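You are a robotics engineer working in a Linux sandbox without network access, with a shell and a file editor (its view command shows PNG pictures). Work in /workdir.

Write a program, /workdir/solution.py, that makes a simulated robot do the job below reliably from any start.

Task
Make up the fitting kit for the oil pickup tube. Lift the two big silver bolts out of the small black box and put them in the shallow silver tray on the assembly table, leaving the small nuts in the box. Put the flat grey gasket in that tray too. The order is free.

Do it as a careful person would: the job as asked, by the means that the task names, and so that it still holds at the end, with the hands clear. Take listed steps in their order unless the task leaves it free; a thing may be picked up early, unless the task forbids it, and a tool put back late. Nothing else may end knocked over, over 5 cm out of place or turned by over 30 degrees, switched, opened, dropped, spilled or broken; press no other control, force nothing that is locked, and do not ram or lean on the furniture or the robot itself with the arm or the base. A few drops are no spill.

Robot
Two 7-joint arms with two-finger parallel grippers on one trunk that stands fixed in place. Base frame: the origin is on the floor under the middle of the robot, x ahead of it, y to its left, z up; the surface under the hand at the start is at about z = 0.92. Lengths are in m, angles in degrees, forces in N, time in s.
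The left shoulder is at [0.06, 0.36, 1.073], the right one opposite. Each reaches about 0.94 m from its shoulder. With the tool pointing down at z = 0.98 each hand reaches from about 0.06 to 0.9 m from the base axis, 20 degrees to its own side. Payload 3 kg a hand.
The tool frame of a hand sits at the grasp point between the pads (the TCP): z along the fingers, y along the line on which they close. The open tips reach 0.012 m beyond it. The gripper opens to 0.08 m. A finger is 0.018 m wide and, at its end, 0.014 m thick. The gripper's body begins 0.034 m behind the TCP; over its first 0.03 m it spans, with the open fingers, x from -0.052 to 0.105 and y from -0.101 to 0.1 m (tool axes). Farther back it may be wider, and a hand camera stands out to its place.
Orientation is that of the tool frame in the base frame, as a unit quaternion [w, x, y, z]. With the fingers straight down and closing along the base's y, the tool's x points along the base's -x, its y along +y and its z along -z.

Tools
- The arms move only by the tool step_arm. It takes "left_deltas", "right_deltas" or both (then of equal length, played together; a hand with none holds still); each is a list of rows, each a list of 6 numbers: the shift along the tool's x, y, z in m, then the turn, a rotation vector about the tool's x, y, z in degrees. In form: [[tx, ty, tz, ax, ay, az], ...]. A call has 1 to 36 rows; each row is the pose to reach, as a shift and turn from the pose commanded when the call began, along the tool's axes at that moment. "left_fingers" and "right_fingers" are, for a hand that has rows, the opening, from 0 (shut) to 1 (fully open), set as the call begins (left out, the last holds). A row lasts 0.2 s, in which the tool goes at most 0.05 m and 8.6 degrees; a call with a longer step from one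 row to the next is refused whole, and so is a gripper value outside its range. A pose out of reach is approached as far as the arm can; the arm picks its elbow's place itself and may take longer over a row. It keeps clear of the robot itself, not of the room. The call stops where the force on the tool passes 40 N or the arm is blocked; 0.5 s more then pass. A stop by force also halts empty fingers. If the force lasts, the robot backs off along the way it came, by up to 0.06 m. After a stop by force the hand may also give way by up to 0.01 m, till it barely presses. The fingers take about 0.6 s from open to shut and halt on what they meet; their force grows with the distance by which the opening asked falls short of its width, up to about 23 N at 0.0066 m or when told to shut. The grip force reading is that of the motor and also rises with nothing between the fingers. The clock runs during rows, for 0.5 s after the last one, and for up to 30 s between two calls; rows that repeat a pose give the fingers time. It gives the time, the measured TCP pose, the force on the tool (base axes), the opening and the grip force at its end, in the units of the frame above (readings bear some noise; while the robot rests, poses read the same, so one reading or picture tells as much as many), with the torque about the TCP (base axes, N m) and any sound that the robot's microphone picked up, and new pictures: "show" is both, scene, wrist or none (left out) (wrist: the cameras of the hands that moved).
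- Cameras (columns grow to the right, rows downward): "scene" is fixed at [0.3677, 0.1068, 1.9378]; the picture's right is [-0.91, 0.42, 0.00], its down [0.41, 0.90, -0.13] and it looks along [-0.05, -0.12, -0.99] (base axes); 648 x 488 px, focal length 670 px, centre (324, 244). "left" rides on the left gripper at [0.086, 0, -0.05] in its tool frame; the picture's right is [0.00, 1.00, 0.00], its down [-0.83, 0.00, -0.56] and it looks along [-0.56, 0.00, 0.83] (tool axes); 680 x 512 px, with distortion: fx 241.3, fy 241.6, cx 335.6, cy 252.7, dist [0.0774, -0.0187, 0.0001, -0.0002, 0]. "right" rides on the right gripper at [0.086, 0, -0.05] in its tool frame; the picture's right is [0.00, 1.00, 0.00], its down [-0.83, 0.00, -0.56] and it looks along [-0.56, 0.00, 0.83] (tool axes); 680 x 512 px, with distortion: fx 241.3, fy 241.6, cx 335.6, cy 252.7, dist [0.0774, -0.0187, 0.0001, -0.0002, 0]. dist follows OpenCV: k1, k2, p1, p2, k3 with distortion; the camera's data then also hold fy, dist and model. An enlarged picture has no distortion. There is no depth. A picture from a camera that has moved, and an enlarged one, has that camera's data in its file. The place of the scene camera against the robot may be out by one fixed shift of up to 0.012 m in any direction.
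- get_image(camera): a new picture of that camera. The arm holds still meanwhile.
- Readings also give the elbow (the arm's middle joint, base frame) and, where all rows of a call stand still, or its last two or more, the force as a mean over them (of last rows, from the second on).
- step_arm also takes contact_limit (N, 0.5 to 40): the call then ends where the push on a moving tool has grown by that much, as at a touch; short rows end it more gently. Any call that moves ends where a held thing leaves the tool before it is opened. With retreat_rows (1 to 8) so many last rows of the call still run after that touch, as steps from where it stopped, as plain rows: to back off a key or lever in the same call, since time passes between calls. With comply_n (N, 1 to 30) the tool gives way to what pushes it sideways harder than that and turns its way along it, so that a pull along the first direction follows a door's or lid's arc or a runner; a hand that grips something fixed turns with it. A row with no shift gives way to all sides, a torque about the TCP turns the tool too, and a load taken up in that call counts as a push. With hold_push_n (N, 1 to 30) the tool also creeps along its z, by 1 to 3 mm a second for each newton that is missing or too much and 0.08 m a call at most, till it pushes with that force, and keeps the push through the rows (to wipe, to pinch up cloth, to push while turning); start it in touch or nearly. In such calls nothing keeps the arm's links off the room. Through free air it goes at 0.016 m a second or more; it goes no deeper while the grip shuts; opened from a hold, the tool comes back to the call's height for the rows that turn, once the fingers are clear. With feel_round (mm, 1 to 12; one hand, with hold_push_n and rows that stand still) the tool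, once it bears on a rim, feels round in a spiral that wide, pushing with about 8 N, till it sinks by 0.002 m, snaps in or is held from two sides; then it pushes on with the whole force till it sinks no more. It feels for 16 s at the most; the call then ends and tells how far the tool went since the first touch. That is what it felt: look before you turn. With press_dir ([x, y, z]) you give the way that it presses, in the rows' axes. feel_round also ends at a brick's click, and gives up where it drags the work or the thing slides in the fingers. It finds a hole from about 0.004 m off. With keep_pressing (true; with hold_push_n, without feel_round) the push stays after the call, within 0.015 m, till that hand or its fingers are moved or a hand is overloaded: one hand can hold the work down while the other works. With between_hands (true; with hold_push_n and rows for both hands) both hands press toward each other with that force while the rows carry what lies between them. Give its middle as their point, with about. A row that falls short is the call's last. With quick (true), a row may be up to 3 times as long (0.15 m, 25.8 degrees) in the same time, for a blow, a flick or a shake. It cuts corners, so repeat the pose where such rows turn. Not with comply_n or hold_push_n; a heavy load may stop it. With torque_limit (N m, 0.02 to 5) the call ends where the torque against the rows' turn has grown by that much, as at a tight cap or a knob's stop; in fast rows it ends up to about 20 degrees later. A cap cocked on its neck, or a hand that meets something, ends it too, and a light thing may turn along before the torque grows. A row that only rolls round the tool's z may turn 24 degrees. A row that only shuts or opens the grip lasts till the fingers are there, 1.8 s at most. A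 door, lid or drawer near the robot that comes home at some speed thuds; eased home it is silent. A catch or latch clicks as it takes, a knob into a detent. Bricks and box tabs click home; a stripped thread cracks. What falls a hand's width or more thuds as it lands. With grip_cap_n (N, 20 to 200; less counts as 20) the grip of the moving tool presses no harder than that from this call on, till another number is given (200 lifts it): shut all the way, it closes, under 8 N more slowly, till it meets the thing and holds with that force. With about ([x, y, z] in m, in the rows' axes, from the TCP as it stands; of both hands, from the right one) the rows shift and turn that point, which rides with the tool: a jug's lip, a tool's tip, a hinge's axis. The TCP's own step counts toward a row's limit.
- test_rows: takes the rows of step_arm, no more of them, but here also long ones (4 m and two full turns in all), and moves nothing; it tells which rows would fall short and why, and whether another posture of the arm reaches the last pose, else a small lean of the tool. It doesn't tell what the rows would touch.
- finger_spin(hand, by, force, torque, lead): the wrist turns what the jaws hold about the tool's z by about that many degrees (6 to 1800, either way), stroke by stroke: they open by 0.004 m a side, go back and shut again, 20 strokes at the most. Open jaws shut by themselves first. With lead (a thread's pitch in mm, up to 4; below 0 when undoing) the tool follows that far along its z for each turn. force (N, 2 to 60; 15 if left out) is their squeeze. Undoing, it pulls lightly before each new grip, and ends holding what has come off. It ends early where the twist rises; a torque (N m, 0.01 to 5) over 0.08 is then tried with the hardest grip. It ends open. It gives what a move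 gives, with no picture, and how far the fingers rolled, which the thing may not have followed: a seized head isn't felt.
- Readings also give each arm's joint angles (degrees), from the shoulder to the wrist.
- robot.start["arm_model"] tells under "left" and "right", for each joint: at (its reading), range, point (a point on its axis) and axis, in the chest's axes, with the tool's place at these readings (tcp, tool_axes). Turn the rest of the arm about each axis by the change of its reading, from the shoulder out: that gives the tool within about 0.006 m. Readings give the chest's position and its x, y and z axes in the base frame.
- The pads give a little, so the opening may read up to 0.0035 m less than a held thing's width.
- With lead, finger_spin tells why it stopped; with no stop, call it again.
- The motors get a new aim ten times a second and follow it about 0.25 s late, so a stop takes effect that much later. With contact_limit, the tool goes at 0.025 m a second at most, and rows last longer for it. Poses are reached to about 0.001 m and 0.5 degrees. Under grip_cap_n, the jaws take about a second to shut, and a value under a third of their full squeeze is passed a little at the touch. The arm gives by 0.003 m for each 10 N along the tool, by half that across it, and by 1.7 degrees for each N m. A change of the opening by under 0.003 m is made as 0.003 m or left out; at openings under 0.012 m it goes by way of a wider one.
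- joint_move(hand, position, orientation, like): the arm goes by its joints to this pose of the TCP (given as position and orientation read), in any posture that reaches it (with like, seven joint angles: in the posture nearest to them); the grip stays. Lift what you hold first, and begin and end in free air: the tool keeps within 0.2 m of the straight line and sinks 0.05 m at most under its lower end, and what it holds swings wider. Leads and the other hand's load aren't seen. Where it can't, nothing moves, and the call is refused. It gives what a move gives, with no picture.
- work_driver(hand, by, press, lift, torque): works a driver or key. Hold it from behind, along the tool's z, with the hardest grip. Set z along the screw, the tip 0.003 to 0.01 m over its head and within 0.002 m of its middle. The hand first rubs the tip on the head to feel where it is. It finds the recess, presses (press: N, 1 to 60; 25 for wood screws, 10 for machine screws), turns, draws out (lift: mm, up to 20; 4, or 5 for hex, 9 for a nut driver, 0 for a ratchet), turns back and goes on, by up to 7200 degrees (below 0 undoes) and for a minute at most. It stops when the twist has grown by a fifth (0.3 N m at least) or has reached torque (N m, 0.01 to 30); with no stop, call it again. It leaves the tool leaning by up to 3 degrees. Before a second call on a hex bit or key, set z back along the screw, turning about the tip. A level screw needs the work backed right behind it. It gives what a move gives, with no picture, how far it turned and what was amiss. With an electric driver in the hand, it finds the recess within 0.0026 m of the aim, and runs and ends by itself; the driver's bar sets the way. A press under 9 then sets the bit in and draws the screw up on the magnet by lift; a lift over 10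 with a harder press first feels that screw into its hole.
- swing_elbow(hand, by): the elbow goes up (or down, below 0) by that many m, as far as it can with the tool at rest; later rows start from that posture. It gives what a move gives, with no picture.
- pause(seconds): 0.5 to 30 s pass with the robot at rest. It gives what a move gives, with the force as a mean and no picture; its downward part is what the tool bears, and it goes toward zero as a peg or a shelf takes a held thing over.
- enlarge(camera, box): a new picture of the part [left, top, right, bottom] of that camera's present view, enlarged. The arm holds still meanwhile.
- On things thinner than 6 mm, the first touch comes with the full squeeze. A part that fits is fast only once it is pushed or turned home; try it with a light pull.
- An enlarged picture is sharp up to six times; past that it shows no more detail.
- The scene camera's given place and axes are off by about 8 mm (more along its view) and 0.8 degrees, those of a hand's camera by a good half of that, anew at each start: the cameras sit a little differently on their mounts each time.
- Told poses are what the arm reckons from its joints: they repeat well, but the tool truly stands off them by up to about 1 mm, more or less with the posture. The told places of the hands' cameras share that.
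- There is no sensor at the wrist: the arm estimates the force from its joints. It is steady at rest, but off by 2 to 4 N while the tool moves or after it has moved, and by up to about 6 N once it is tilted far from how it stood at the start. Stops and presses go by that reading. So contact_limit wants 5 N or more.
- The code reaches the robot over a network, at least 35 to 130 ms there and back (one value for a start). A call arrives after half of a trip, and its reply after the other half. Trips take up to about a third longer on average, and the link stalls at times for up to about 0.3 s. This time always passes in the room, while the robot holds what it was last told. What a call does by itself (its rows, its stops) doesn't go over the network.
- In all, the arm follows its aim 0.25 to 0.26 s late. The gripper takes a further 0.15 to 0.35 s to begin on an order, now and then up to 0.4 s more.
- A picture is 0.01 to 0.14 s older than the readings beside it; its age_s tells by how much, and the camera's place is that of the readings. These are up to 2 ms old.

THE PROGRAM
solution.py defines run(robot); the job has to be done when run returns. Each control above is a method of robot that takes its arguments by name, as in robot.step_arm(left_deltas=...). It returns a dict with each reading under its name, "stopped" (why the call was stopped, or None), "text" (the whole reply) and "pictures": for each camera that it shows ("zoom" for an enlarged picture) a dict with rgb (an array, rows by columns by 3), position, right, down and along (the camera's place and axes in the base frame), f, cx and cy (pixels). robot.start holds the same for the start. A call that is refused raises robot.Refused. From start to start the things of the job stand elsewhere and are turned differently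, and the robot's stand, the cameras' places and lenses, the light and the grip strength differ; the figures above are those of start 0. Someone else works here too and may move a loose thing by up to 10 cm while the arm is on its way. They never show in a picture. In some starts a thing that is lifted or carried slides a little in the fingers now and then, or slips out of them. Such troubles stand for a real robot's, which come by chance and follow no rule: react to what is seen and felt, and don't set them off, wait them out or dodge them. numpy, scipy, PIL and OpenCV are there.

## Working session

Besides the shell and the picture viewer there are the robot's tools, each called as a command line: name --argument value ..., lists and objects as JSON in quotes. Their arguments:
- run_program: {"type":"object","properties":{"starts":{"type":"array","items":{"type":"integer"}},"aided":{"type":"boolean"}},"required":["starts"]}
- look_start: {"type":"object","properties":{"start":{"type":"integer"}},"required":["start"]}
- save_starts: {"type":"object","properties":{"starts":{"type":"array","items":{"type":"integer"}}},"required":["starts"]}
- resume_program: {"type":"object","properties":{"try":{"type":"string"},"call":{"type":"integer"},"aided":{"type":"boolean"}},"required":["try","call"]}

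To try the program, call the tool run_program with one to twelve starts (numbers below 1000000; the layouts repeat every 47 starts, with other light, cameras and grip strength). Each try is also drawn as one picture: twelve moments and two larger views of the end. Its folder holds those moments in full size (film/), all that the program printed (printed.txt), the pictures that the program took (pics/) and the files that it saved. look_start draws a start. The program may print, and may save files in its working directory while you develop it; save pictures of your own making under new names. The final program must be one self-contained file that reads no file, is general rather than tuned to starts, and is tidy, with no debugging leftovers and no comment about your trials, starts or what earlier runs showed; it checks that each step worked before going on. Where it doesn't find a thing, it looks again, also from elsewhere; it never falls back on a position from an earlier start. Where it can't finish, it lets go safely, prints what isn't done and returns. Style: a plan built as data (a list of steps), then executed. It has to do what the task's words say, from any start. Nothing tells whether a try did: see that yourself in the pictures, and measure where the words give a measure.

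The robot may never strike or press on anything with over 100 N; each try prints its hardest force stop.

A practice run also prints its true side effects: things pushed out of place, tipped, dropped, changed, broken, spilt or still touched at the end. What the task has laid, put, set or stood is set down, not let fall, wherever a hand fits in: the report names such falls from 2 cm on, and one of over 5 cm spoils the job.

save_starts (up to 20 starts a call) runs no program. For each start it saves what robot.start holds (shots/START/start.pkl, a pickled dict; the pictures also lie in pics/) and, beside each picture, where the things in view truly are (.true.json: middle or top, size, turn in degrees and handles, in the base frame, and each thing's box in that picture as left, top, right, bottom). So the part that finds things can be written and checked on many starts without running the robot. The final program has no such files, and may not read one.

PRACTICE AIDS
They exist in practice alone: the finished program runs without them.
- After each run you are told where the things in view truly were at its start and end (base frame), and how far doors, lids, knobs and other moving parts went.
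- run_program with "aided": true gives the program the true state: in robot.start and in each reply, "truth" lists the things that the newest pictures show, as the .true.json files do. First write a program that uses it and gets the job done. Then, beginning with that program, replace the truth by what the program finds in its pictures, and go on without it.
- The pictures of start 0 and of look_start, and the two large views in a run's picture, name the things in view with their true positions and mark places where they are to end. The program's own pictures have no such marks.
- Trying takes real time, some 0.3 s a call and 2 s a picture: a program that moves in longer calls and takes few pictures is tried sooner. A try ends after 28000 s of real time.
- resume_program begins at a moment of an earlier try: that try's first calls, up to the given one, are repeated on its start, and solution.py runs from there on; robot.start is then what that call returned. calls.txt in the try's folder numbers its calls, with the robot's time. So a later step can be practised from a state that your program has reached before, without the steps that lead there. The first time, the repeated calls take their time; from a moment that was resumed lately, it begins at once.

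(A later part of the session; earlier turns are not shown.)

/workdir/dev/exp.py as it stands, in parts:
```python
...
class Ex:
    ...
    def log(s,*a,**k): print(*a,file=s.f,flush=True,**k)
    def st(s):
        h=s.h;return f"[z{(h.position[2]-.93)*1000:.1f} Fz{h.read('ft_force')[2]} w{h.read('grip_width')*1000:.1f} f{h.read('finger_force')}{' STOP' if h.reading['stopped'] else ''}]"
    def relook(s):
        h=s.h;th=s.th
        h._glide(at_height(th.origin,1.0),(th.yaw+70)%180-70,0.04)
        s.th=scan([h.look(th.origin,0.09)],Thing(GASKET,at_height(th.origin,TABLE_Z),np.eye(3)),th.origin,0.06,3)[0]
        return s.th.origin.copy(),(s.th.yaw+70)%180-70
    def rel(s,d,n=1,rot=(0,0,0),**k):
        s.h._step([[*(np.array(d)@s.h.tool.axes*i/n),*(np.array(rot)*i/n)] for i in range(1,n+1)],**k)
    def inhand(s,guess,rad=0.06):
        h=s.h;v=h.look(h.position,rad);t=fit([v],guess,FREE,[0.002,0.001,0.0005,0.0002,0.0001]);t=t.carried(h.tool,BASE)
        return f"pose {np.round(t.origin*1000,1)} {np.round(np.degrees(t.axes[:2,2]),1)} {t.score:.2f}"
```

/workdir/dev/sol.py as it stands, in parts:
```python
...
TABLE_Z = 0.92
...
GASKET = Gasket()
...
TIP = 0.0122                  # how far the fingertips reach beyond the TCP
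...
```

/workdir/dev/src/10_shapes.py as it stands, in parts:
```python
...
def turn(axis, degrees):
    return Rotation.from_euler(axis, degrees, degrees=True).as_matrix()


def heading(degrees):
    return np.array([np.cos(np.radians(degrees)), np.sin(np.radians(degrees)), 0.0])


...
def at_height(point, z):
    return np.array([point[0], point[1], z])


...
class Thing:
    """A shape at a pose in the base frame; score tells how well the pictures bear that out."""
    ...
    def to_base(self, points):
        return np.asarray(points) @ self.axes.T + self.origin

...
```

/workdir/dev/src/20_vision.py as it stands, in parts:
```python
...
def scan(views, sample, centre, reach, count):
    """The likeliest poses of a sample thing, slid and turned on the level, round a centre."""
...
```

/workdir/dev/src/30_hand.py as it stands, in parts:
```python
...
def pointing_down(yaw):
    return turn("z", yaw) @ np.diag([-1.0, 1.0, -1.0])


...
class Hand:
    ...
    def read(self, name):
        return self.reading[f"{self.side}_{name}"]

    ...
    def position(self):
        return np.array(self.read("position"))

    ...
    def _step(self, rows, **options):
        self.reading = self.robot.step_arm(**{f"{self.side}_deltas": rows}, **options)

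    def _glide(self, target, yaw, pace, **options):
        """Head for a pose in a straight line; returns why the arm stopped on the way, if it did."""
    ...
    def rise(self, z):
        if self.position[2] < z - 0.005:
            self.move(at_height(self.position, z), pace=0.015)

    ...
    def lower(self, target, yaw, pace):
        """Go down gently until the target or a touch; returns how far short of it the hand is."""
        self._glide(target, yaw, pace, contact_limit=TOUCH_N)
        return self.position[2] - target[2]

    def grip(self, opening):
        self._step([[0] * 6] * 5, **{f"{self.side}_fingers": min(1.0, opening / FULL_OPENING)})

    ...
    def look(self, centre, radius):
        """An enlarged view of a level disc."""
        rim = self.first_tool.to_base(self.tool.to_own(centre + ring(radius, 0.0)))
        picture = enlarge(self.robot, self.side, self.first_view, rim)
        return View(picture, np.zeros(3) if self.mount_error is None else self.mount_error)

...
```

run_program --starts '[2,3,16,17,22]' --aided true

```text
start 2: the program ran to its end; ended at 224 s after 173 calls; force stops 0; side effects: none; picture: runs/011_start2/film.png
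truly, at the start (base frame, m): flange bolt middle [0.415, -0.03, 0.947], turned -90.0 degrees; parts tray middle [0.445, 0.185, 0.935], turned -139.0 degrees; flange bolt middle [0.365, 0.03, 0.947], turned -90.0 degrees; flange gasket middle [0.576, -0.112, 0.921], turned -5.0 degrees; nut middle [0.355, -0.035, 0.928], turned -90.0 degrees; nut middle [0.425, 0.035, 0.928], turned -90.0 degrees; nut middle [0.39, 0.0, 0.928], turned -90.0 degrees; empty plastic bag middle [0.706, 0.012, 0.925], its own corners [[0.661, 0.058, 0.938], [0.637, 0.03, 0.923], [0.746, -0.044, 0.92], [0.775, -0.006, 0.922]], 71% lying open; oil pickup tube middle [0.845, -0.073, 0.938], turned -90.0 degrees; sponge middle [0.585, 0.5, 0.936]; dead blow mallet middle [0.784, 0.433, 0.951], turned -89.0 degrees; parts tray middle [0.39, 0.0, 0.947], turned -90.0 degrees; seal bag middle [0.731, 0.094, 0.923], turned -90.0 degrees; long flange bolt middle [0.929, -0.133, 0.945], turned -67.0 degrees; long flange bolt middle [0.928, -0.149, 0.945], turned -56.0 degrees; long flange bolt middle [0.93, -0.117, 0.945], turned -81.0 degrees
truly, at the end (base frame, m): flange bolt middle [0.415, -0.03, 0.947], turned -90.0 degrees; parts tray middle [0.445, 0.185, 0.935], turned -139.0 degrees; flange bolt middle [0.365, 0.03, 0.947], turned -90.0 degrees; flange gasket middle [0.553, -0.143, 0.921], turned -23.0 degrees; nut middle [0.355, -0.035, 0.928], turned -90.0 degrees; nut middle [0.425, 0.035, 0.928], turned -90.0 degrees; nut middle [0.39, 0.0, 0.928], turned -90.0 degrees; parts tray middle [0.39, 0.0, 0.947], turned -90.0 degrees; empty plastic bag middle [0.706, 0.012, 0.925], its own corners [[0.661, 0.058, 0.938], [0.637, 0.03, 0.923], [0.746, -0.044, 0.92], [0.775, -0.006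, 0.922]], 71% lying open; oil pickup tube middle [0.845, -0.073, 0.938], turned -90.0 degrees; seal bag middle [0.731, 0.094, 0.923], turned -90.0 degrees; sponge middle [0.585, 0.5, 0.936]; long flange bolt middle [0.928, -0.149, 0.945], turned -56.0 degrees; long flange bolt middle [0.929, -0.133, 0.945], turned -67.0 degrees; long flange bolt middle [0.93, -0.117, 0.945], turned -81.0 degrees; long flange bolt middle [0.929, -0.102, 0.945], turned -76.0 degrees

start 3: the program ran to its end; ended at 249 s after 186 calls; force stops 3, the hardest at 40 N; side effects: none; picture: runs/011_start3/film.png
truly, at the start (base frame, m): flange bolt middle [0.415, -0.03, 0.947], turned -90.0 degrees; parts tray middle [0.538, 0.204, 0.935], turned -34.0 degrees; flange bolt middle [0.365, 0.03, 0.947], turned -90.0 degrees; flange gasket middle [0.586, -0.103, 0.921], turned -10.0 degrees; nut middle [0.355, -0.035, 0.928], turned -90.0 degrees; nut middle [0.425, 0.035, 0.928], turned -90.0 degrees; nut middle [0.39, 0.0, 0.928], turned -90.0 degrees; parts tray middle [0.39, 0.0, 0.947], turned -90.0 degrees; empty plastic bag middle [0.706, 0.012, 0.925], its own corners [[0.661, 0.058, 0.938], [0.637, 0.03, 0.923], [0.746, -0.044, 0.92], [0.775, -0.006, 0.922]], 71% lying open; sponge middle [0.585, 0.5, 0.936]; oil pickup tube middle [0.845, -0.073, 0.938], turned -90.0 degrees; seal bag middle [0.731, 0.094, 0.923], turned -90.0 degrees; dead blow mallet middle [0.784, 0.433, 0.951], turned -89.0 degrees
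truly, at the end (base frame, m): flange bolt middle [0.415, -0.03, 0.947], turned -90.0 degrees; parts tray middle [0.538, 0.204, 0.935], turned -34.0 degrees; flange bolt middle [0.365, 0.03, 0.947], turned -90.0 degrees; flange gasket middle [0.587, -0.126, 0.921], turned -19.0 degrees; nut middle [0.355, -0.035, 0.928], turned -90.0 degrees; nut middle [0.425, 0.035, 0.928], turned -90.0 degrees; nut middle [0.39, 0.0, 0.928], turned -90.0 degrees; empty plastic bag middle [0.706, 0.012, 0.925], its own corners [[0.661, 0.058, 0.938], [0.637, 0.03, 0.923], [0.746, -0.044, 0.92], [0.775, -0.006, 0.922]], 71% lying open; parts tray middle [0.39, 0.0, 0.947], turned -90.0 degrees; oil pickup tube middle [0.845, -0.073, 0.938], turned -90.0 degrees; seal bag middle [0.731, 0.094, 0.923], turned -90.0 degrees; long flange bolt middle [0.928, -0.149, 0.945], turned -56.0 degrees; long flange bolt middle [0.929, -0.133, 0.945], turned -67.0 degrees; long flange bolt middle [0.93, -0.117, 0.945], turned -81.0 degrees; sponge middle [0.585, 0.5, 0.936]; fuel injector middle [0.575, 0.73, 0.995], turned -90.0 degrees

start 16: the program ran to its end; ended at 267 s after 188 calls; force stops 2, the hardest at 40 N; side effects: none; picture: runs/011_start16/film.png
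truly, at the start (base frame, m): flange bolt middle [0.365, 0.02, 0.947], turned -90.0 degrees; parts tray middle [0.517, 0.198, 0.935], turned -95.0 degrees; flange bolt middle [0.315, 0.08, 0.947], turned -90.0 degrees; flange gasket middle [0.571, -0.127, 0.921], turned -21.0 degrees; nut middle [0.305, 0.015, 0.928], turned -90.0 degrees; nut middle [0.375, 0.085, 0.928], turned -90.0 degrees; nut middle [0.34, 0.05, 0.928], turned -90.0 degrees; empty plastic bag middle [0.656, 0.062, 0.925], its own corners [[0.611, 0.108, 0.938], [0.587, 0.08, 0.923], [0.696, 0.006, 0.92], [0.725, 0.044, 0.922]], 71% lying open; parts tray middle [0.34, 0.05, 0.947], turned -90.0 degrees; oil pickup tube middle [0.795, -0.023, 0.938], turned -90.0 degrees; seal bag middle [0.681, 0.144, 0.923], turned -90.0 degrees; sponge middle [0.535, 0.55, 0.936]; dead blow mallet middle [0.734, 0.483, 0.951], turned -89.0 degrees; long flange bolt middle [0.878, -0.099, 0.945], turned -56.0 degrees; long flange bolt middle [0.879, -0.083, 0.945], turned -67.0 degrees; long flange bolt middle [0.88, -0.067, 0.945], turned -81.0 degrees
truly, at the end (base frame, m): flange bolt middle [0.365, 0.02, 0.947], turned -90.0 degrees; parts tray middle [0.517, 0.198, 0.935], turned -95.0 degrees; flange bolt middle [0.315, 0.08, 0.947], turned -90.0 degrees; flange gasket middle [0.551, -0.142, 0.921], turned -11.0 degrees; nut middle [0.305, 0.015, 0.928], turned -90.0 degrees; nut middle [0.375, 0.085, 0.928], turned -90.0 degrees; nut middle [0.34, 0.05, 0.928], turned -90.0 degrees; empty plastic bag middle [0.656, 0.062, 0.925], its own corners [[0.611, 0.108, 0.938], [0.587, 0.08, 0.923], [0.696, 0.006, 0.92], [0.725, 0.044, 0.922]], 71% lying open; oil pickup tube middle [0.795, -0.023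, 0.938], turned -90.0 degrees; parts tray middle [0.34, 0.05, 0.947], turned -90.0 degrees; seal bag middle [0.681, 0.144, 0.923], turned -90.0 degrees; sponge middle [0.535, 0.55, 0.936]; long flange bolt middle [0.878, -0.099, 0.945], turned -56.0 degrees; long flange bolt middle [0.879, -0.083, 0.945], turned -67.0 degrees; long flange bolt middle [0.88, -0.067, 0.945], turned -81.0 degrees; long flange bolt middle [0.879, -0.052, 0.945], turned -76.0 degrees

start 17: the program ran to its end; ended at 239 s after 181 calls; force stops 3, the hardest at 40 N; side effects: none; picture: runs/011_start17/film.png
truly, at the start (base frame, m): flange bolt middle [0.465, -0.08, 0.947], turned -90.0 degrees; parts tray middle [0.598, 0.128, 0.935], turned 176.0 degrees; flange bolt middle [0.415, -0.02, 0.947], turned -90.0 degrees; flange gasket middle [0.585, -0.193, 0.921], turned 11.0 degrees; nut middle [0.405, -0.085, 0.928], turned -90.0 degrees; nut middle [0.475, -0.015, 0.928], turned -90.0 degrees; nut middle [0.44, -0.05, 0.928], turned -90.0 degrees; parts tray middle [0.44, -0.05, 0.947], turned -90.0 degrees; sponge middle [0.635, 0.45, 0.936]; dead blow mallet middle [0.834, 0.383, 0.951], turned -89.0 degrees; piston middle [0.72, 0.57, 0.972], turned -70.0 degrees; empty plastic bag middle [0.756, -0.038, 0.925], its own corners [[0.711, 0.008, 0.938], [0.687, -0.02, 0.923], [0.796, -0.094, 0.92], [0.825, -0.056, 0.922]], 71% lying open; seal bag middle [0.781, 0.044, 0.923], turned -90.0 degrees
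truly, at the end (base frame, m): flange bolt middle [0.465, -0.08, 0.947], turned -90.0 degrees; parts tray middle [0.598, 0.128, 0.935], turned 176.0 degrees; flange bolt middle [0.415, -0.02, 0.947], turned -90.0 degrees; flange gasket middle [0.59, -0.204, 0.921], turned 7.0 degrees; nut middle [0.405, -0.085, 0.928], turned -90.0 degrees; nut middle [0.475, -0.015, 0.928], turned -90.0 degrees; nut middle [0.44, -0.05, 0.928], turned -90.0 degrees; parts tray middle [0.44, -0.05, 0.947], turned -90.0 degrees; empty plastic bag middle [0.756, -0.038, 0.925], its own corners [[0.711, 0.008, 0.938], [0.687, -0.02, 0.923], [0.796, -0.094, 0.92], [0.825, -0.056, 0.922]], 71% lying open; oil pickup tube middle [0.895, -0.123, 0.938], turned -90.0 degrees; seal bag middle [0.781, 0.044, 0.923], turned -90.0 degrees; sponge middle [0.635, 0.45, 0.936]; fuel injector middle [0.625, 0.68, 0.995], turned -90.0 degrees; long flange bolt middle [0.978, -0.199, 0.945], turned -56.0 degrees; long flange bolt middle [0.979, -0.183, 0.945], turned -67.0 degrees; long flange bolt middle [0.98, -0.167, 0.945], turned -81.0 degrees

start 22: the program ran to its end; ended at 222 s after 167 calls; force stops 3, the hardest at 40 N; side effects: none; picture: runs/011_start22/film.png
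truly, at the start (base frame, m): flange bolt middle [0.365, -0.03, 0.947], turned -90.0 degrees; parts tray middle [0.51, 0.193, 0.935], turned 47.0 degrees; flange bolt middle [0.315, 0.03, 0.947], turned -90.0 degrees; flange gasket middle [0.653, -0.135, 0.921], turned 39.0 degrees; nut middle [0.305, -0.035, 0.928], turned -90.0 degrees; nut middle [0.375, 0.035, 0.928], turned -90.0 degrees; nut middle [0.34, 0.0, 0.928], turned -90.0 degrees; dead blow mallet middle [0.734, 0.433, 0.951], turned -89.0 degrees; sponge middle [0.535, 0.5, 0.936]; lid middle [0.935, 0.293, 1.118], turned -115.0 degrees; seal bag middle [0.681, 0.094, 0.923], turned -90.0 degrees; piston middle [0.62, 0.62, 0.972], turned -70.0 degrees; parts tray middle [0.34, 0.0, 0.947], turned -90.0 degrees; water bottle middle [0.935, 0.293, 1.021], turned -115.0 degrees; empty plastic bag middle [0.656, 0.012, 0.925], its own corners [[0.611, 0.058, 0.938], [0.587, 0.03, 0.923], [0.696, -0.044, 0.92], [0.725, -0.006, 0.922]], 71% lying open; exhaust valve middle [0.835, 0.62, 0.986], turned -90.0 degrees
truly, at the end (base frame, m): flange bolt middle [0.365, -0.03, 0.947], turned -90.0 degrees; parts tray middle [0.51, 0.193, 0.935], turned 47.0 degrees; flange bolt middle [0.315, 0.03, 0.947], turned -90.0 degrees; flange gasket middle [0.644, -0.163, 0.921], turned 26.0 degrees; nut middle [0.305, -0.035, 0.928], turned -90.0 degrees; nut middle [0.375, 0.035, 0.928], turned -90.0 degrees; nut middle [0.34, 0.0, 0.928], turned -90.0 degrees; empty plastic bag middle [0.656, 0.012, 0.925], its own corners [[0.611, 0.058, 0.938], [0.587, 0.03, 0.923], [0.696, -0.044, 0.92], [0.725, -0.006, 0.922]], 71% lying open; oil pickup tube middle [0.795, -0.073, 0.938], turned -90.0 degrees; long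 flange bolt middle [0.878, -0.149, 0.945], turned -56.0 degrees; long flange bolt middle [0.879, -0.133, 0.945], turned -67.0 degrees; long flange bolt middle [0.88, -0.117, 0.945], turned -81.0 degrees; long flange bolt middle [0.879, -0.102, 0.945], turned -76.0 degrees; long flange bolt middle [0.881, -0.084, 0.945], turned -37.0 degrees; long flange bolt middle [0.897, -0.12, 0.945], turned -47.0 degrees; long flange bolt middle [0.898, -0.104, 0.945], turned -32.0 degrees
```

```bash
cd /workdir; cat runs/011_start*/log.txt; echo
```

```text
== {'pitch': 3, 'dyaw': 5} 0.0/37.2:HELD miss 0.0/37.2:late 0.0/37.2:HELD 0.0/37.2:HELD miss 0.0/37.2:HELD 0.0/37.2:late -0.1/37.2:HELD 0.1/36.7:no 
== {'pitch': 15} 0.0/37.2:no 0.0/37.2:no -0.1/37.2:no missF -0.1/37.2:no 0.0/37.2:no -0.1/37.2:no missF -0.1/37.2:no 0.0/37.2:no 
== {'pitch': 1.5} -0.1/37.0:late 0.0/37.0:HELD 0.0/37.0:no 0.1/37.0:HELD miss 0.0/37.0:no missFF 0.0/37.0:no -0.1/37.0:no 0.0/37.0:no 
== {'pitch': 7, 'dx': -0.003} missF 0.0/37.0:no -0.1/37.0:no 0.0/37.0:no 0.0/37.0:no 0.0/37.0:no 0.0/37.0:no miss -0.1/37.0:no 0.0/37.0:no 
== {'pitch': 35} 0.0/37.0:no 0.0/37.0:no 0.0/37.0:late -0.1/37.0:no -0.3/37.0:no 0.0/37.0:no 0.0/37.0:no 0.0/37.0:no 0.0/37.0:no 0.0/37.0:no 
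== {'pitch': 35, 'cap': 1, 'asks': [34]} 0.0/36.9:no 0.0/36.9:no miss -0.1/36.9:no 0.0/36.9:no 0.0/36.9:no -0.3/36.9:no 0.0/36.9:no 0.0/36.9:no 0.0/36.9:no 
== {'dyaw': 5, 'push': 0.003, 'asks': [35]} 0.1/37.1:HELD 0.0/37.1:no -0.1/37.1:no 0.0/37.1:no -0.1/37.1:HELD -0.1/37.1:HELD 0.1/37.1:no -0.1/37.1:HELD -0.1/37.1:no 0.0/37.1:no 
== {'dyaw': 12, 'push': 0.002, 'op': 0.052, 'asks': [35.5], 'cap': 1} missF missF missF -0.1/37.1:no 0.0/37.1:no 0.0/37.1:no -0.1/37.1:no -0.2/37.1:no 0.0/37.1:late 0.0/37.4:no 
== {'dyaw': 5} 0.0/37.2:no 0.0/37.0:no 0.0/37.2:HELD 0.0/37.2:no 0.0/37.2:HELD 0.1/37.2F:no 0.2/37.2F:no 0.0/37.2:HELD 0.0/37.2:no 0.0/37.2:HELD 
== {'dyaw': 5, 'cap': 1, 'asks': [35]} 0.0/37.2:no -0.1/37.2:no 0.0/37.4:no 0.1/37.2:no 0.0/37.2:no 0.3/37.2:HELD missF 0.0/37.4:HELD 0.0/37.2:HELD 0.0/37.2:no 
```

```bash
cd /workdir; cat > dev/exp3.py <<'E'
import os
from exp import *
class X(Ex):
    def goto(s,p,axes,n=None,**k):
        h=s.h;t=h.tool;d=np.r_[(p-t.origin)@t.axes,Rotation.from_matrix(t.axes.T@axes).as_rotvec(degrees=True)]
        n=n or int(max(np.linalg.norm(d[:3])/0.02,np.linalg.norm(d[3:])/8))+1
        h._step(np.outer(np.arange(1,n+1)/n,d).tolist(),**k)
    def held(s): return s.h.read('finger_force')>1 and s.h.read('grip_width')>0.025
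    def see(s,reach=0.03):
        h=s.h
        s.goto(at_height(s.th.origin,0.97),pointing_down(h.yaw),right_fingers=0.05/0.08)
        s.th=scan([h.look(s.th.origin,0.05+reach)],Thing(GASKET,at_height(s.th.origin,TABLE_Z),np.eye(3)),s.th.origin,reach,2)[0]
        return s.th.origin.copy(),(s.th.yaw+70)%180-70
    def pinch(s,rep,pitch=3,dyaw=5,asks=(40.5,35),push=0.001,dx=0):
        h=s.h;p,yaw=s.see()
        s.ax0=pointing_down(yaw+dyaw*(-1)**rep);s.ax=ax=s.ax0@turn('y',pitch);s.p=p
        s.q=q=at_height(p+heading(yaw)*dx,TABLE_Z+0.0088*abs(np.sin(np.radians(pitch))))-ax@[0,0,TIP]
        s.goto(q+[0,0,0.005],ax,right_fingers=0.6)
        s.goto(q-[0,0,0.004],ax,5,contact_limit=7);s.dz=h.position[2]-q[2]
        if push: s.rel([0,0,-push],2)
        for a in asks:
            h.grip(a/1000)
            if h.reading['stopped']: s.log('F' if '40 N' in h.reading['stopped'] else 'L',end='')
        return s.held()
    def get(s,**k):
        for rep in range(8):
            if not s.pinch(rep,**k): s.log('m',end='');continue
            s.rel([0,0,0.005],3)
            if s.held(): s.log('H',end=' ');return True
            s.log('n',end='')
    def pose(s,pitch=0,depth=0.012):
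        t=s.h.tool
        return s.inhand(Thing(GASKET,t.to_base([0,0,depth]),t.axes@turn('y',pitch)@np.diag([-1.,1,-1])),0.055)
    def rock(s,a):
        ax=s.ax0@turn('y',a)
        s.goto(at_height(s.p,TABLE_Z+s.dz+0.001+0.0088*abs(np.sin(np.radians(a))))-ax@[0,0,TIP],ax,10)
    def shake(s,n=4):
        for i in range(n):
            s.h._step([[0.02*np.sin(t),0.02*(np.cos(t)-1),0,0,0,15*np.sin(t)] for t in np.linspace(0,4*np.pi,31)[1:]])
            if not s.held(): s.log(f'lost in shake {i}',end=' ');return
        s.log('survived',end=' ')
    def back(s):
        if s.held(): s.goto(s.q+[0,0,0.005],s.ax);s.goto(s.q-[0,0,0.001],s.ax,4,contact_limit=7)
        s.h.grip(0.048);s.log('')
E
cat > solution.py <<'E'
import sys; sys.path.insert(0,'/workdir/dev')
from exp3 import *
def run(robot):
    K=int(os.getcwd().split('start')[-1]);e=X(robot);h=e.h;e.relook()
    if K in (2,3):
        for i in range(6):
            if not e.get(): continue
            e.log(e.pose(-3),end=' ')
            for a in ((15,-15,15,-15) if K==2 else (25,-25)):
                e.rock(a);e.log(a,e.st(),end=' ')
                if not e.held(): break
            if e.held():
                e.goto(e.q+[0,0,0.015],e.ax0);e.log(e.pose(10,0.006),e.pose(10,0),end=' ');e.shake(2)
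                if e.held(): e.log(e.pose(10,0.006),end=' ')
            e.back()
    if K==16:
        for i in range(10):
            if not e.get(): continue
            if i%2: h.grip(0.028);e.log('hard',e.st(),end=' ')
            if e.held(): e.shake(3)
            e.back()
    if K==22:
        for pitch,push in ((0,0.002),(10,0.002),(10,0.004),(0,0.004)):
            p,yaw=e.see(0.06);ax=pointing_down(yaw)@turn('y',pitch)
            q=at_height(p,TABLE_Z)-ax@[-0.0088*np.sign(pitch),0,TIP]
            e.goto(q+[0,0,0.008],ax,5,right_fingers=0.05);e.goto(q-[0,0,0.002],ax,5,contact_limit=7);e.rel([0,0,-push],2)
            e.log(pitch,push,e.st(),end=' ')
            d=np.array([0.04*(1 if pitch else -1),0,0]);e.rel(d,8);e.log(e.st(),h.read('ft_force'),end=' ')
            e.rel([0,0,0.01],2);p2,y2=e.see(0.06);e.log(d,np.round(p2-p,4),round(y2-yaw,1))
E
```

```text
(no output)
```

run_program --starts '[2,3,16,22]' --aided true

```text
start 2: the program ran to its end; ended at 277 s after 202 calls; force stops 1, the hardest at 40 N; side effects: none; picture: runs/012_start2/film.png
truly, at the start (base frame, m): flange bolt middle [0.415, -0.03, 0.947], turned -90.0 degrees; parts tray middle [0.445, 0.185, 0.935], turned -139.0 degrees; flange bolt middle [0.365, 0.03, 0.947], turned -90.0 degrees; flange gasket middle [0.576, -0.112, 0.921], turned -5.0 degrees; nut middle [0.355, -0.035, 0.928], turned -90.0 degrees; nut middle [0.425, 0.035, 0.928], turned -90.0 degrees; nut middle [0.39, 0.0, 0.928], turned -90.0 degrees; empty plastic bag middle [0.706, 0.012, 0.925], its own corners [[0.661, 0.058, 0.938], [0.637, 0.03, 0.923], [0.746, -0.044, 0.92], [0.775, -0.006, 0.922]], 71% lying open; oil pickup tube middle [0.845, -0.073, 0.938], turned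 -90.0 degrees; sponge middle [0.585, 0.5, 0.936]; dead blow mallet middle [0.784, 0.433, 0.951], turned -89.0 degrees; parts tray middle [0.39, 0.0, 0.947], turned -90.0 degrees; seal bag middle [0.731, 0.094, 0.923], turned -90.0 degrees; long flange bolt middle [0.929, -0.133, 0.945], turned -67.0 degrees; long flange bolt middle [0.928, -0.149, 0.945], turned -56.0 degrees; long flange bolt middle [0.93, -0.117, 0.945], turned -81.0 degrees
truly, at the end (base frame, m): flange bolt middle [0.415, -0.03, 0.947], turned -90.0 degrees; parts tray middle [0.445, 0.185, 0.935], turned -139.0 degrees; flange bolt middle [0.365, 0.03, 0.947], turned -90.0 degrees; flange gasket middle [0.593, -0.154, 0.921], turned 9.0 degrees; nut middle [0.355, -0.035, 0.928], turned -90.0 degrees; nut middle [0.425, 0.035, 0.928], turned -90.0 degrees; nut middle [0.39, 0.0, 0.928], turned -90.0 degrees; empty plastic bag middle [0.706, 0.012, 0.925], its own corners [[0.661, 0.058, 0.938], [0.637, 0.03, 0.923], [0.746, -0.044, 0.92], [0.775, -0.006, 0.922]], 71% lying open; parts tray middle [0.39, 0.0, 0.947], turned -90.0 degrees; oil pickup tube middle [0.845, -0.073, 0.938], turned -90.0 degrees; seal bag middle [0.731, 0.094, 0.923], turned -90.0 degrees; long flange bolt middle [0.928, -0.149, 0.945], turned -56.0 degrees; long flange bolt middle [0.929, -0.133, 0.945], turned -67.0 degrees; long flange bolt middle [0.93, -0.117, 0.945], turned -81.0 degrees; long flange bolt middle [0.929, -0.102, 0.945], turned -76.0 degrees; long flange bolt middle [0.931, -0.084, 0.945], turned -37.0 degrees

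start 3: the program ran to its end; ended at 335 s after 251 calls; force stops 5, the hardest at 40 N; side effects: none; picture: runs/012_start3/film.png
truly, at the start (base frame, m): flange bolt middle [0.415, -0.03, 0.947], turned -90.0 degrees; parts tray middle [0.538, 0.204, 0.935], turned -34.0 degrees; flange bolt middle [0.365, 0.03, 0.947], turned -90.0 degrees; flange gasket middle [0.586, -0.103, 0.921], turned -10.0 degrees; nut middle [0.355, -0.035, 0.928], turned -90.0 degrees; nut middle [0.425, 0.035, 0.928], turned -90.0 degrees; nut middle [0.39, 0.0, 0.928], turned -90.0 degrees; parts tray middle [0.39, 0.0, 0.947], turned -90.0 degrees; empty plastic bag middle [0.706, 0.012, 0.925], its own corners [[0.661, 0.058, 0.938], [0.637, 0.03, 0.923], [0.746, -0.044, 0.92], [0.775, -0.006, 0.922]], 71% lying open; sponge middle [0.585, 0.5, 0.936]; oil pickup tube middle [0.845, -0.073, 0.938], turned -90.0 degrees; seal bag middle [0.731, 0.094, 0.923], turned -90.0 degrees; dead blow mallet middle [0.784, 0.433, 0.951], turned -89.0 degrees
truly, at the end (base frame, m): flange bolt middle [0.415, -0.03, 0.947], turned -90.0 degrees; parts tray middle [0.538, 0.204, 0.935], turned -34.0 degrees; flange bolt middle [0.365, 0.03, 0.947], turned -90.0 degrees; flange gasket middle [0.574, -0.148, 0.921], turned 2.0 degrees; nut middle [0.355, -0.035, 0.928], turned -90.0 degrees; nut middle [0.425, 0.035, 0.928], turned -90.0 degrees; nut middle [0.39, 0.0, 0.928], turned -90.0 degrees; empty plastic bag middle [0.706, 0.012, 0.925], its own corners [[0.661, 0.058, 0.938], [0.637, 0.03, 0.923], [0.746, -0.044, 0.92], [0.775, -0.006, 0.922]], 71% lying open; parts tray middle [0.39, 0.0, 0.947], turned -90.0 degrees; oil pickup tube middle [0.845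, -0.073, 0.938], turned -90.0 degrees; seal bag middle [0.731, 0.094, 0.923], turned -90.0 degrees; sponge middle [0.585, 0.5, 0.936]; long flange bolt middle [0.928, -0.149, 0.945], turned -56.0 degrees; long flange bolt middle [0.929, -0.133, 0.945], turned -67.0 degrees; long flange bolt middle [0.93, -0.117, 0.945], turned -81.0 degrees; fuel injector middle [0.575, 0.73, 0.995], turned -90.0 degrees

start 16: the program ran to its end; ended at 735 s after 503 calls; force stops 11, the hardest at 48 N; side effects: table tray was pushed out of place; picture: runs/012_start16/film.png
truly, at the start (base frame, m): flange bolt middle [0.365, 0.02, 0.947], turned -90.0 degrees; parts tray middle [0.517, 0.198, 0.935], turned -95.0 degrees; flange bolt middle [0.315, 0.08, 0.947], turned -90.0 degrees; flange gasket middle [0.571, -0.127, 0.921], turned -21.0 degrees; nut middle [0.305, 0.015, 0.928], turned -90.0 degrees; nut middle [0.375, 0.085, 0.928], turned -90.0 degrees; nut middle [0.34, 0.05, 0.928], turned -90.0 degrees; empty plastic bag middle [0.656, 0.062, 0.925], its own corners [[0.611, 0.108, 0.938], [0.587, 0.08, 0.923], [0.696, 0.006, 0.92], [0.725, 0.044, 0.922]], 71% lying open; parts tray middle [0.34, 0.05, 0.947], turned -90.0 degrees; oil pickup tube middle [0.795, -0.023, 0.938], turned -90.0 degrees; seal bag middle [0.681, 0.144, 0.923], turned -90.0 degrees; sponge middle [0.535, 0.55, 0.936]; dead blow mallet middle [0.734, 0.483, 0.951], turned -89.0 degrees; long flange bolt middle [0.878, -0.099, 0.945], turned -56.0 degrees; long flange bolt middle [0.879, -0.083, 0.945], turned -67.0 degrees; long flange bolt middle [0.88, -0.067, 0.945], turned -81.0 degrees
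truly, at the end (base frame, m): flange bolt middle [0.359, 0.018, 0.947], turned -90.0 degrees; parts tray middle [0.585, 0.275, 0.935], turned -110.0 degrees; flange bolt middle [0.309, 0.078, 0.947], turned -90.0 degrees; flange gasket middle [0.569, -0.177, 0.921], turned -12.0 degrees; nut middle [0.299, 0.013, 0.928], turned -90.0 degrees; nut middle [0.369, 0.083, 0.928], turned -90.0 degrees; nut middle [0.334, 0.048, 0.928], turned -90.0 degrees; parts tray middle [0.333, 0.048, 0.947], turned -90.0 degrees; seal bag middle [0.681, 0.144, 0.923], turned -90.0 degrees; empty plastic bag middle [0.656, 0.062, 0.925], its own corners [[0.611, 0.108, 0.938], [0.587, 0.08, 0.923], [0.696, 0.006, 0.92], [0.725, 0.044, 0.922]], 71% lying open; sponge middle [0.535, 0.55, 0.936]; dead blow mallet middle [0.734, 0.483, 0.951], turned -89.0 degrees; piston middle [0.62, 0.67, 0.972], turned -70.0 degrees; fuel injector middle [0.525, 0.78, 0.995], turned -90.0 degrees; tappet middle [0.607, 0.76, 0.947], turned -90.0 degrees

start 22: the program ran to its end; ended at 49 s after 40 calls; force stops 0; side effects: none; picture: runs/012_start22/film.png
truly, at the start (base frame, m): flange bolt middle [0.365, -0.03, 0.947], turned -90.0 degrees; parts tray middle [0.51, 0.193, 0.935], turned 47.0 degrees; flange bolt middle [0.315, 0.03, 0.947], turned -90.0 degrees; flange gasket middle [0.653, -0.135, 0.921], turned 39.0 degrees; nut middle [0.305, -0.035, 0.928], turned -90.0 degrees; nut middle [0.375, 0.035, 0.928], turned -90.0 degrees; nut middle [0.34, 0.0, 0.928], turned -90.0 degrees; dead blow mallet middle [0.734, 0.433, 0.951], turned -89.0 degrees; sponge middle [0.535, 0.5, 0.936]; lid middle [0.935, 0.293, 1.118], turned -115.0 degrees; seal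 bag middle [0.681, 0.094, 0.923], turned -90.0 degrees; piston middle [0.62, 0.62, 0.972], turned -70.0 degrees; parts tray middle [0.34, 0.0, 0.947], turned -90.0 degrees; water bottle middle [0.935, 0.293, 1.021], turned -115.0 degrees; empty plastic bag middle [0.656, 0.012, 0.925], its own corners [[0.611, 0.058, 0.938], [0.587, 0.03, 0.923], [0.696, -0.044, 0.92], [0.725, -0.006, 0.922]], 71% lying open; exhaust valve middle [0.835, 0.62, 0.986], turned -90.0 degrees
truly, at the end (base frame, m): flange bolt middle [0.365, -0.03, 0.947], turned -90.0 degrees; parts tray middle [0.51, 0.193, 0.935], turned 47.0 degrees; flange bolt middle [0.315, 0.03, 0.947], turned -90.0 degrees; flange gasket middle [0.65, -0.135, 0.921], turned 38.0 degrees; nut middle [0.305, -0.035, 0.928], turned -90.0 degrees; nut middle [0.375, 0.035, 0.928], turned -90.0 degrees; nut middle [0.34, 0.0, 0.928], turned -90.0 degrees; oil pickup tube middle [0.795, -0.073, 0.938], turned -90.0 degrees; empty plastic bag middle [0.656, 0.012, 0.925], its own corners [[0.611, 0.058, 0.938], [0.587, 0.03, 0.923], [0.696, -0.044, 0.92], [0.725, -0.006, 0.922]], 71% lying open; long flange bolt middle [0.878, -0.149, 0.945], turned -56.0 degrees; long flange bolt middle [0.879, -0.133, 0.945], turned -67.0 degrees; long flange bolt middle [0.88, -0.117, 0.945], turned -81.0 degrees; long flange bolt middle [0.879, -0.102, 0.945], turned -76.0 degrees; long flange bolt middle [0.881, -0.084, 0.945], turned -37.0 degrees; long flange bolt middle [0.897, -0.12, 0.945], turned -47.0 degrees; long flange bolt middle [0.898, -0.104, 0.945], turned -32.0 degrees
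```

```bash
cd /workdir; tail -n 30 runs/012_start*/log.txt; echo
```

```text
==> runs/012_start16/log.txt <==
nnnH survived 
H hard [z6.5 Fz0.0 w36.5 f27.6] lost in shake 2 
mmmmmmmmmmmmmFmFmmmmmmmmmmmmmmmmmmmmmmmmmmmmmmmmmmmmmmFmFmmmFmmFmmmmFmm
==> runs/012_start2/log.txt <==
H pose [-3.1 -0.3 13.1] [3.7 3.1] 0.55 15 [z5.4 Fz-0.7 w37.1 f7.7] -15 [z5.1 Fz-0.3 w37.1 f8.0] 15 [z5.5 Fz0.5 w37.1 f7.7] -15 [z4.6 Fz0.3 w37.2 f8.1] pose [-2.8 -0.4  9.6] [-6.3 -1.2] 0.64 pose [-2.9 -0.3  9.5] [-6.3 -0.8] 0.64 survived pose [-2.7 -0.3  9.2] [-6.4 -1.2] 0.64 
nnnnH pose [-3.5 -0.3 11.9] [3.  3.5] 0.56 15 [z5.5 Fz1.0 w37.1 f7.6] -15 [z5.2 Fz-1.9 w34.2 f0.0 STOP] 
nnnnnH pose [-0.1 -0.4 13.3] [2.9 0.9] 0.53 15 [z5.1 Fz-0.6 w37.1 f8.0] -15 [z4.6 Fz-1.1 w34.3 f0.1 STOP] 
mnnH pose [-2.  -0.2 13.7] [3.3 0.7] 0.55 15 [z6.3 Fz-0.5 w34.2 f0.1 STOP] 
nH pose [-1.3 -0.2 12.6] [ 2.5 -1.1] 0.62 15 [z4.6 Fz1.2 w34.1 f0.0 STOP] 
FmnH pose [-3.2 -0.1 13.6] [3.1 0.9] 0.56 15 [z6.1 Fz-0.3 w37.0 f7.6] -15 [z5.5 Fz-0.8 w34.2 f0.1 STOP] 

==> runs/012_start22/log.txt <==
0 0.002 [z3.8 Fz8.4 w3.8 f0.1] [z3.8 Fz6.1 w3.8 f0.1] [4.2, -1.6, 6.1] [-0.04  0.    0.  ] [-0.0382  0.      0.    ] -0.4
10 0.002 [z5.1 Fz3.7 w4.6 f0.0] [z5.2 Fz5.8 w4.6 f0.0] [-1.7, -1.5, 5.8] [0.04 0.   0.  ] [0.035  0.0011 0.    ] 0.0
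10 0.004 [z5.1 Fz7.6 w3.8 f0.2] [z5.0 Fz7.8 w4.2 f0.0] [-1.3, -1.0, 7.8] [0.04 0.   0.  ] [0.0378 0.     0.    ] -0.4
0 0.004 [z3.6 Fz10.4 w4.6 f0.2] [z3.8 Fz10.9 w4.6 f0.0] [3.0, -1.3, 10.9] [-0.04  0.    0.  ] [-0.0385 -0.0004  0.    ] 0.0

==> runs/012_start3/log.txt <==
mnH pose [ 0.2 -0.5 12.3] [ 3.2 -0.7] 0.54 25 [z7.9 Fz-1.6 w37.0 f6.7] -25 [z6.8 Fz0.9 w37.2 f6.9] pose [-0.3  0.  11.4] [-17.4  -2. ] 0.51 pose [-1.2 -0.8  3.7] [-6.8 -3.8] 0.13 survived pose [ 0.5 -0.1 11.5] [-17.5  -2.2] 0.51 
FmnnnnmH pose [ 0.8 -0.4 12.4] [2.9 0.3] 0.54 25 [z7.7 Fz0.7 w35.4 f0.1 STOP] 
nnnnFmmmH pose [ 1.9 -0.4 13.3] [4.4 0.4] 0.55 25 [z7.1 Fz-0.5 w37.2 f5.6] -25 [z7.5 Fz-0.5 w35.4 f0.0 STOP] 
FmnnnmFmFmmmH pose [ 0.8 -0.4 13.1] [ 2.9 -0.2] 0.54 25 [z6.6 Fz1.1 w37.2 f6.1] -25 [z7.0 Fz1.3 w35.1 f0.0 STOP] 
H pose [-0.6 -0.  13.7] [ 4.  -0.4] 0.55 25 [z7.6 Fz1.1 w37.2 f6.5] -25 [z6.8 Fz0.6 w34.9 f0.1 STOP] 
```

```bash
cd /workdir; cat > solution.py <<'E'
import sys,pickle; sys.path.insert(0,'/workdir/dev')
from exp3 import *
def run(robot):
    K=int(os.getcwd().split('start')[-1]);e=X(robot);h=e.h;e.relook()
    EDGE=-0.243;P=[]
    def see(yaw,reach=0.03):
        h._glide(at_height(e.th.origin,0.99),yaw,0.03,right_fingers=0.05/0.08)
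        v=h.look(e.th.origin,0.05+reach);P.append(v)
        e.th=scan([v],Thing(GASKET,at_height(e.th.origin,TABLE_Z),np.eye(3)),e.th.origin,reach,2)[0]
        v._fields={};pickle.dump(P[:3],open('v.pkl','wb'))
        assert e.th.score>0.4,e.th.score
        return e.th.origin.copy(),e.th.yaw%180-180
    d,ask={0:(0.007,0.0),10:(0.013,0.0),24:(0.007,0.034)}[K]
    for i in range(6):
        p,yaw=see(e.th.yaw%180-180,0.05)
        h._glide(at_height(p,0.94),yaw,0.01,right_fingers=0.02/0.08)
        h.lower(at_height(p,0.928),yaw,0.002);z=h.position[2]-0.003
        h._glide(at_height(p,z),yaw,0.002)
        tgt=np.array([0.6,EDGE+d,z]);h._glide(tgt,-90,0.006);e.log('drag',e.st(),end=' ')
        e.rel([0,0,0.01],3);e.th.origin=tgt.copy()
        p,yaw=see(-90);e.log(np.round((p-tgt)[:2]*1000,1),round(yaw,1),end=' ')
        g=p+heading(yaw)*(p[1]-EDGE+0.0125)
        h._glide(at_height(g,0.94),yaw,0.02)
        s=h.lower(at_height(g,0.921),yaw,0.003);e.log('short %.1f'%(s*1000),end=' ')
        if s>0.004: h.rise(0.95);e.log('');EDGE-=0.002;continue
        h.grip(ask);e.log(e.st(),end=' ')
        h._glide(at_height(g,0.94),yaw,0.005);e.log(e.st(),end=' ')
        if e.held():
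            h._glide(at_height(g+[0,0.1,0],0.945),yaw,0.02);e.th.origin=p+[0,0.1,0]
            t=h.tool;guess=Thing(GASKET,at_height(e.th.origin,0.944),e.th.axes)
            e.log(e.inhand(guess,0.08),end=' ');e.shake(2)
            if e.held(): e.log(e.inhand(guess,0.08),end=' ')
            h.lower(at_height(h.position,0.933),yaw,0.003)
        h.grip(0.05);h.rise(0.96);e.log('')
E
```

```text
(no output)
```

run_program --starts '[0,10,24]' --aided true

```text
start 0: the program ran to its end; ended at 238 s after 130 calls; force stops 0; side effects: none; picture: runs/013_start0/film.png
truly, at the start (base frame, m): flange bolt middle [0.365, -0.03, 0.947], turned -90.0 degrees; parts tray middle [0.436, 0.183, 0.935], turned 46.0 degrees; flange bolt middle [0.315, 0.03, 0.947], turned -90.0 degrees; flange gasket middle [0.578, -0.2, 0.921], turned 119.0 degrees; nut middle [0.305, -0.035, 0.928], turned -90.0 degrees; nut middle [0.375, 0.035, 0.928], turned -90.0 degrees; nut middle [0.34, 0.0, 0.928], turned -90.0 degrees; empty plastic bag middle [0.656, 0.012, 0.925], its own corners [[0.611, 0.058, 0.938], [0.587, 0.03, 0.923], [0.696, -0.044, 0.92], [0.725, -0.006, 0.922]], 71% lying open; oil pickup tube middle [0.795, -0.073, 0.938], turned -90.0 degrees; parts tray middle [0.34, 0.0, 0.947], turned -90.0 degrees; sponge middle [0.535, 0.5, 0.936]; long flange bolt middle [0.878, -0.149, 0.945], turned -56.0 degrees; long flange bolt middle [0.879, -0.133, 0.945], turned -67.0 degrees; long flange bolt middle [0.88, -0.117, 0.945], turned -81.0 degrees; long flange bolt middle [0.879, -0.102, 0.945], turned -76.0 degrees; dead blow mallet middle [0.734, 0.433, 0.951], turned -89.0 degrees
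truly, at the end (base frame, m): flange bolt middle [0.365, -0.03, 0.947], turned -90.0 degrees; parts tray middle [0.436, 0.183, 0.935], turned 46.0 degrees; flange bolt middle [0.315, 0.03, 0.947], turned -90.0 degrees; flange gasket middle [0.6, -0.133, 0.921], turned 89.0 degrees; nut middle [0.305, -0.035, 0.928], turned -90.0 degrees; nut middle [0.375, 0.035, 0.928], turned -90.0 degrees; nut middle [0.34, 0.0, 0.928], turned -90.0 degrees; empty plastic bag middle [0.656, 0.012, 0.925], its own corners [[0.611, 0.058, 0.938], [0.587, 0.03, 0.923], [0.696, -0.044, 0.92], [0.725, -0.006, 0.922]], 71% lying open; oil pickup tube middle [0.795, -0.073, 0.938], turned -90.0 degrees; seal bag middle [0.681, 0.094, 0.923], turned -90.0 degrees; long flange bolt middle [0.878, -0.149, 0.945], turned -56.0 degrees; long flange bolt middle [0.879, -0.133, 0.945], turned -67.0 degrees; long flange bolt middle [0.88, -0.117, 0.945], turned -81.0 degrees; long flange bolt middle [0.879, -0.102, 0.945], turned -76.0 degrees; long flange bolt middle [0.881, -0.084, 0.945], turned -37.0 degrees; long flange bolt middle [0.897, -0.121, 0.945], turned -47.0 degrees

start 10: the program ran to its end; ended at 244 s after 129 calls; force stops 0; side effects: none; picture: runs/013_start10/film.png
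truly, at the start (base frame, m): flange bolt middle [0.415, -0.03, 0.947], turned -90.0 degrees; parts tray middle [0.58, 0.005, 0.935], turned -97.0 degrees; flange bolt middle [0.365, 0.03, 0.947], turned -90.0 degrees; flange gasket middle [0.563, -0.194, 0.921], turned 74.0 degrees; nut middle [0.355, -0.035, 0.928], turned -90.0 degrees; nut middle [0.425, 0.035, 0.928], turned -90.0 degrees; nut middle [0.39, 0.0, 0.928], turned -90.0 degrees; seal bag middle [0.731, 0.094, 0.923], turned -90.0 degrees; empty plastic bag middle [0.706, 0.012, 0.925], its own corners [[0.662, 0.059, 0.938], [0.639, 0.031, 0.924], [0.746, -0.044, 0.92], [0.775, -0.006, 0.922]], 72% lying open; dead blow mallet middle [0.784, 0.433, 0.951], turned -89.0 degrees; parts tray middle [0.39, 0.0, 0.947], turned -90.0 degrees; lid middle [0.985, 0.293, 1.118], turned -115.0 degrees; sponge middle [0.585, 0.5, 0.936]
truly, at the end (base frame, m): flange bolt middle [0.415, -0.03, 0.947], turned -90.0 degrees; parts tray middle [0.579, 0.029, 0.935], turned -95.0 degrees; flange bolt middle [0.365, 0.03, 0.947], turned -90.0 degrees; flange gasket middle [0.597, -0.131, 0.921], turned 92.0 degrees; nut middle [0.355, -0.035, 0.928], turned -90.0 degrees; nut middle [0.425, 0.035, 0.928], turned -90.0 degrees; nut middle [0.39, 0.0, 0.928], turned -90.0 degrees; empty plastic bag middle [0.706, 0.012, 0.925], its own corners [[0.661, 0.06, 0.938], [0.637, 0.031, 0.924], [0.746, -0.046, 0.92], [0.776, -0.006, 0.921]], 74% lying open; parts tray middle [0.39, 0.0, 0.947], turned -90.0 degrees; oil pickup tube middle [0.845, -0.073, 0.938], turned -90.0 degrees; seal bag middle [0.731, 0.094, 0.923], turned -90.0 degrees; long flange bolt middle [0.928, -0.149, 0.945], turned -56.0 degrees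; long flange bolt middle [0.929, -0.133, 0.945], turned -67.0 degrees; long flange bolt middle [0.93, -0.117, 0.945], turned -81.0 degrees; long flange bolt middle [0.929, -0.102, 0.945], turned -76.0 degrees; long flange bolt middle [0.931, -0.084, 0.945], turned -37.0 degrees

start 24: the program crashed; ended at 26 s after 14 calls; force stops 0; side effects: none; picture: runs/013_start24/film.png
truly, at the start (base frame, m): flange bolt middle [0.415, -0.03, 0.947], turned -90.0 degrees; parts tray middle [0.56, 0.125, 0.935], turned -157.0 degrees; flange bolt middle [0.365, 0.03, 0.947], turned -90.0 degrees; flange gasket middle [0.713, -0.197, 0.921], turned -164.0 degrees; nut middle [0.355, -0.035, 0.928], turned -90.0 degrees; nut middle [0.425, 0.035, 0.928], turned -90.0 degrees; nut middle [0.39, 0.0, 0.928], turned -90.0 degrees; parts tray middle [0.39, 0.0, 0.947], turned -90.0 degrees; sponge middle [0.585, 0.5, 0.936]; seal bag middle [0.731, 0.094, 0.923], turned -90.0 degrees; dead blow mallet middle [0.784, 0.433, 0.951], turned -89.0 degrees; empty plastic bag middle [0.706, 0.012, 0.925], its own corners [[0.661, 0.058, 0.938], [0.637, 0.03, 0.923], [0.746, -0.044, 0.92], [0.775, -0.006, 0.922]], 71% lying open; oil pickup tube middle [0.845, -0.073, 0.938], turned -90.0 degrees; long flange bolt middle [0.928, -0.149, 0.945], turned -56.0 degrees; long flange bolt middle [0.929, -0.133, 0.945], turned -67.0 degrees; long flange bolt middle [0.93, -0.117, 0.945], turned -81.0 degrees
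truly, at the end (base frame, m): flange bolt middle [0.415, -0.03, 0.947], turned -90.0 degrees; parts tray middle [0.56, 0.125, 0.935], turned -157.0 degrees; flange bolt middle [0.365, 0.03, 0.947], turned -90.0 degrees; flange gasket middle [0.713, -0.197, 0.921], turned -164.0 degrees; nut middle [0.355, -0.035, 0.928], turned -90.0 degrees; nut middle [0.425, 0.035, 0.928], turned -90.0 degrees; nut middle [0.39, 0.0, 0.928], turned -90.0 degrees; empty plastic bag middle [0.706, 0.012, 0.925], its own corners [[0.661, 0.058, 0.938], [0.637, 0.03, 0.923], [0.746, -0.044, 0.92], [0.775, -0.006, 0.922]], 71% lying open; oil pickup tube middle [0.845, -0.073, 0.938], turned -90.0 degrees; parts tray middle [0.39, 0.0, 0.947], turned -90.0 degrees; long flange bolt middle [0.928, -0.149, 0.945], turned -56.0 degrees; long flange bolt middle [0.929, -0.133, 0.945], turned -67.0 degrees; sponge middle [0.585, 0.5, 0.936]; long flange bolt middle [0.93, -0.117, 0.945], turned -81.0 degrees; seal bag middle [0.731, 0.094, 0.923], turned -90.0 degrees; piston middle [0.67, 0.62, 0.972], turned -70.0 degrees
Traceback (most recent call last):
  File "solution.py", line 21, in run
    p,yaw=see(-90);e.log(np.round((p-tgt)[:2]*1000,1),round(yaw,1),end=' ')
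          ~~~^^^^^
  File "solution.py", line 11, in see
    assert e.th.score>0.4,e.th.score
           ^^^^^^^^^^^^^^
AssertionError: 0.15030802975139618
```

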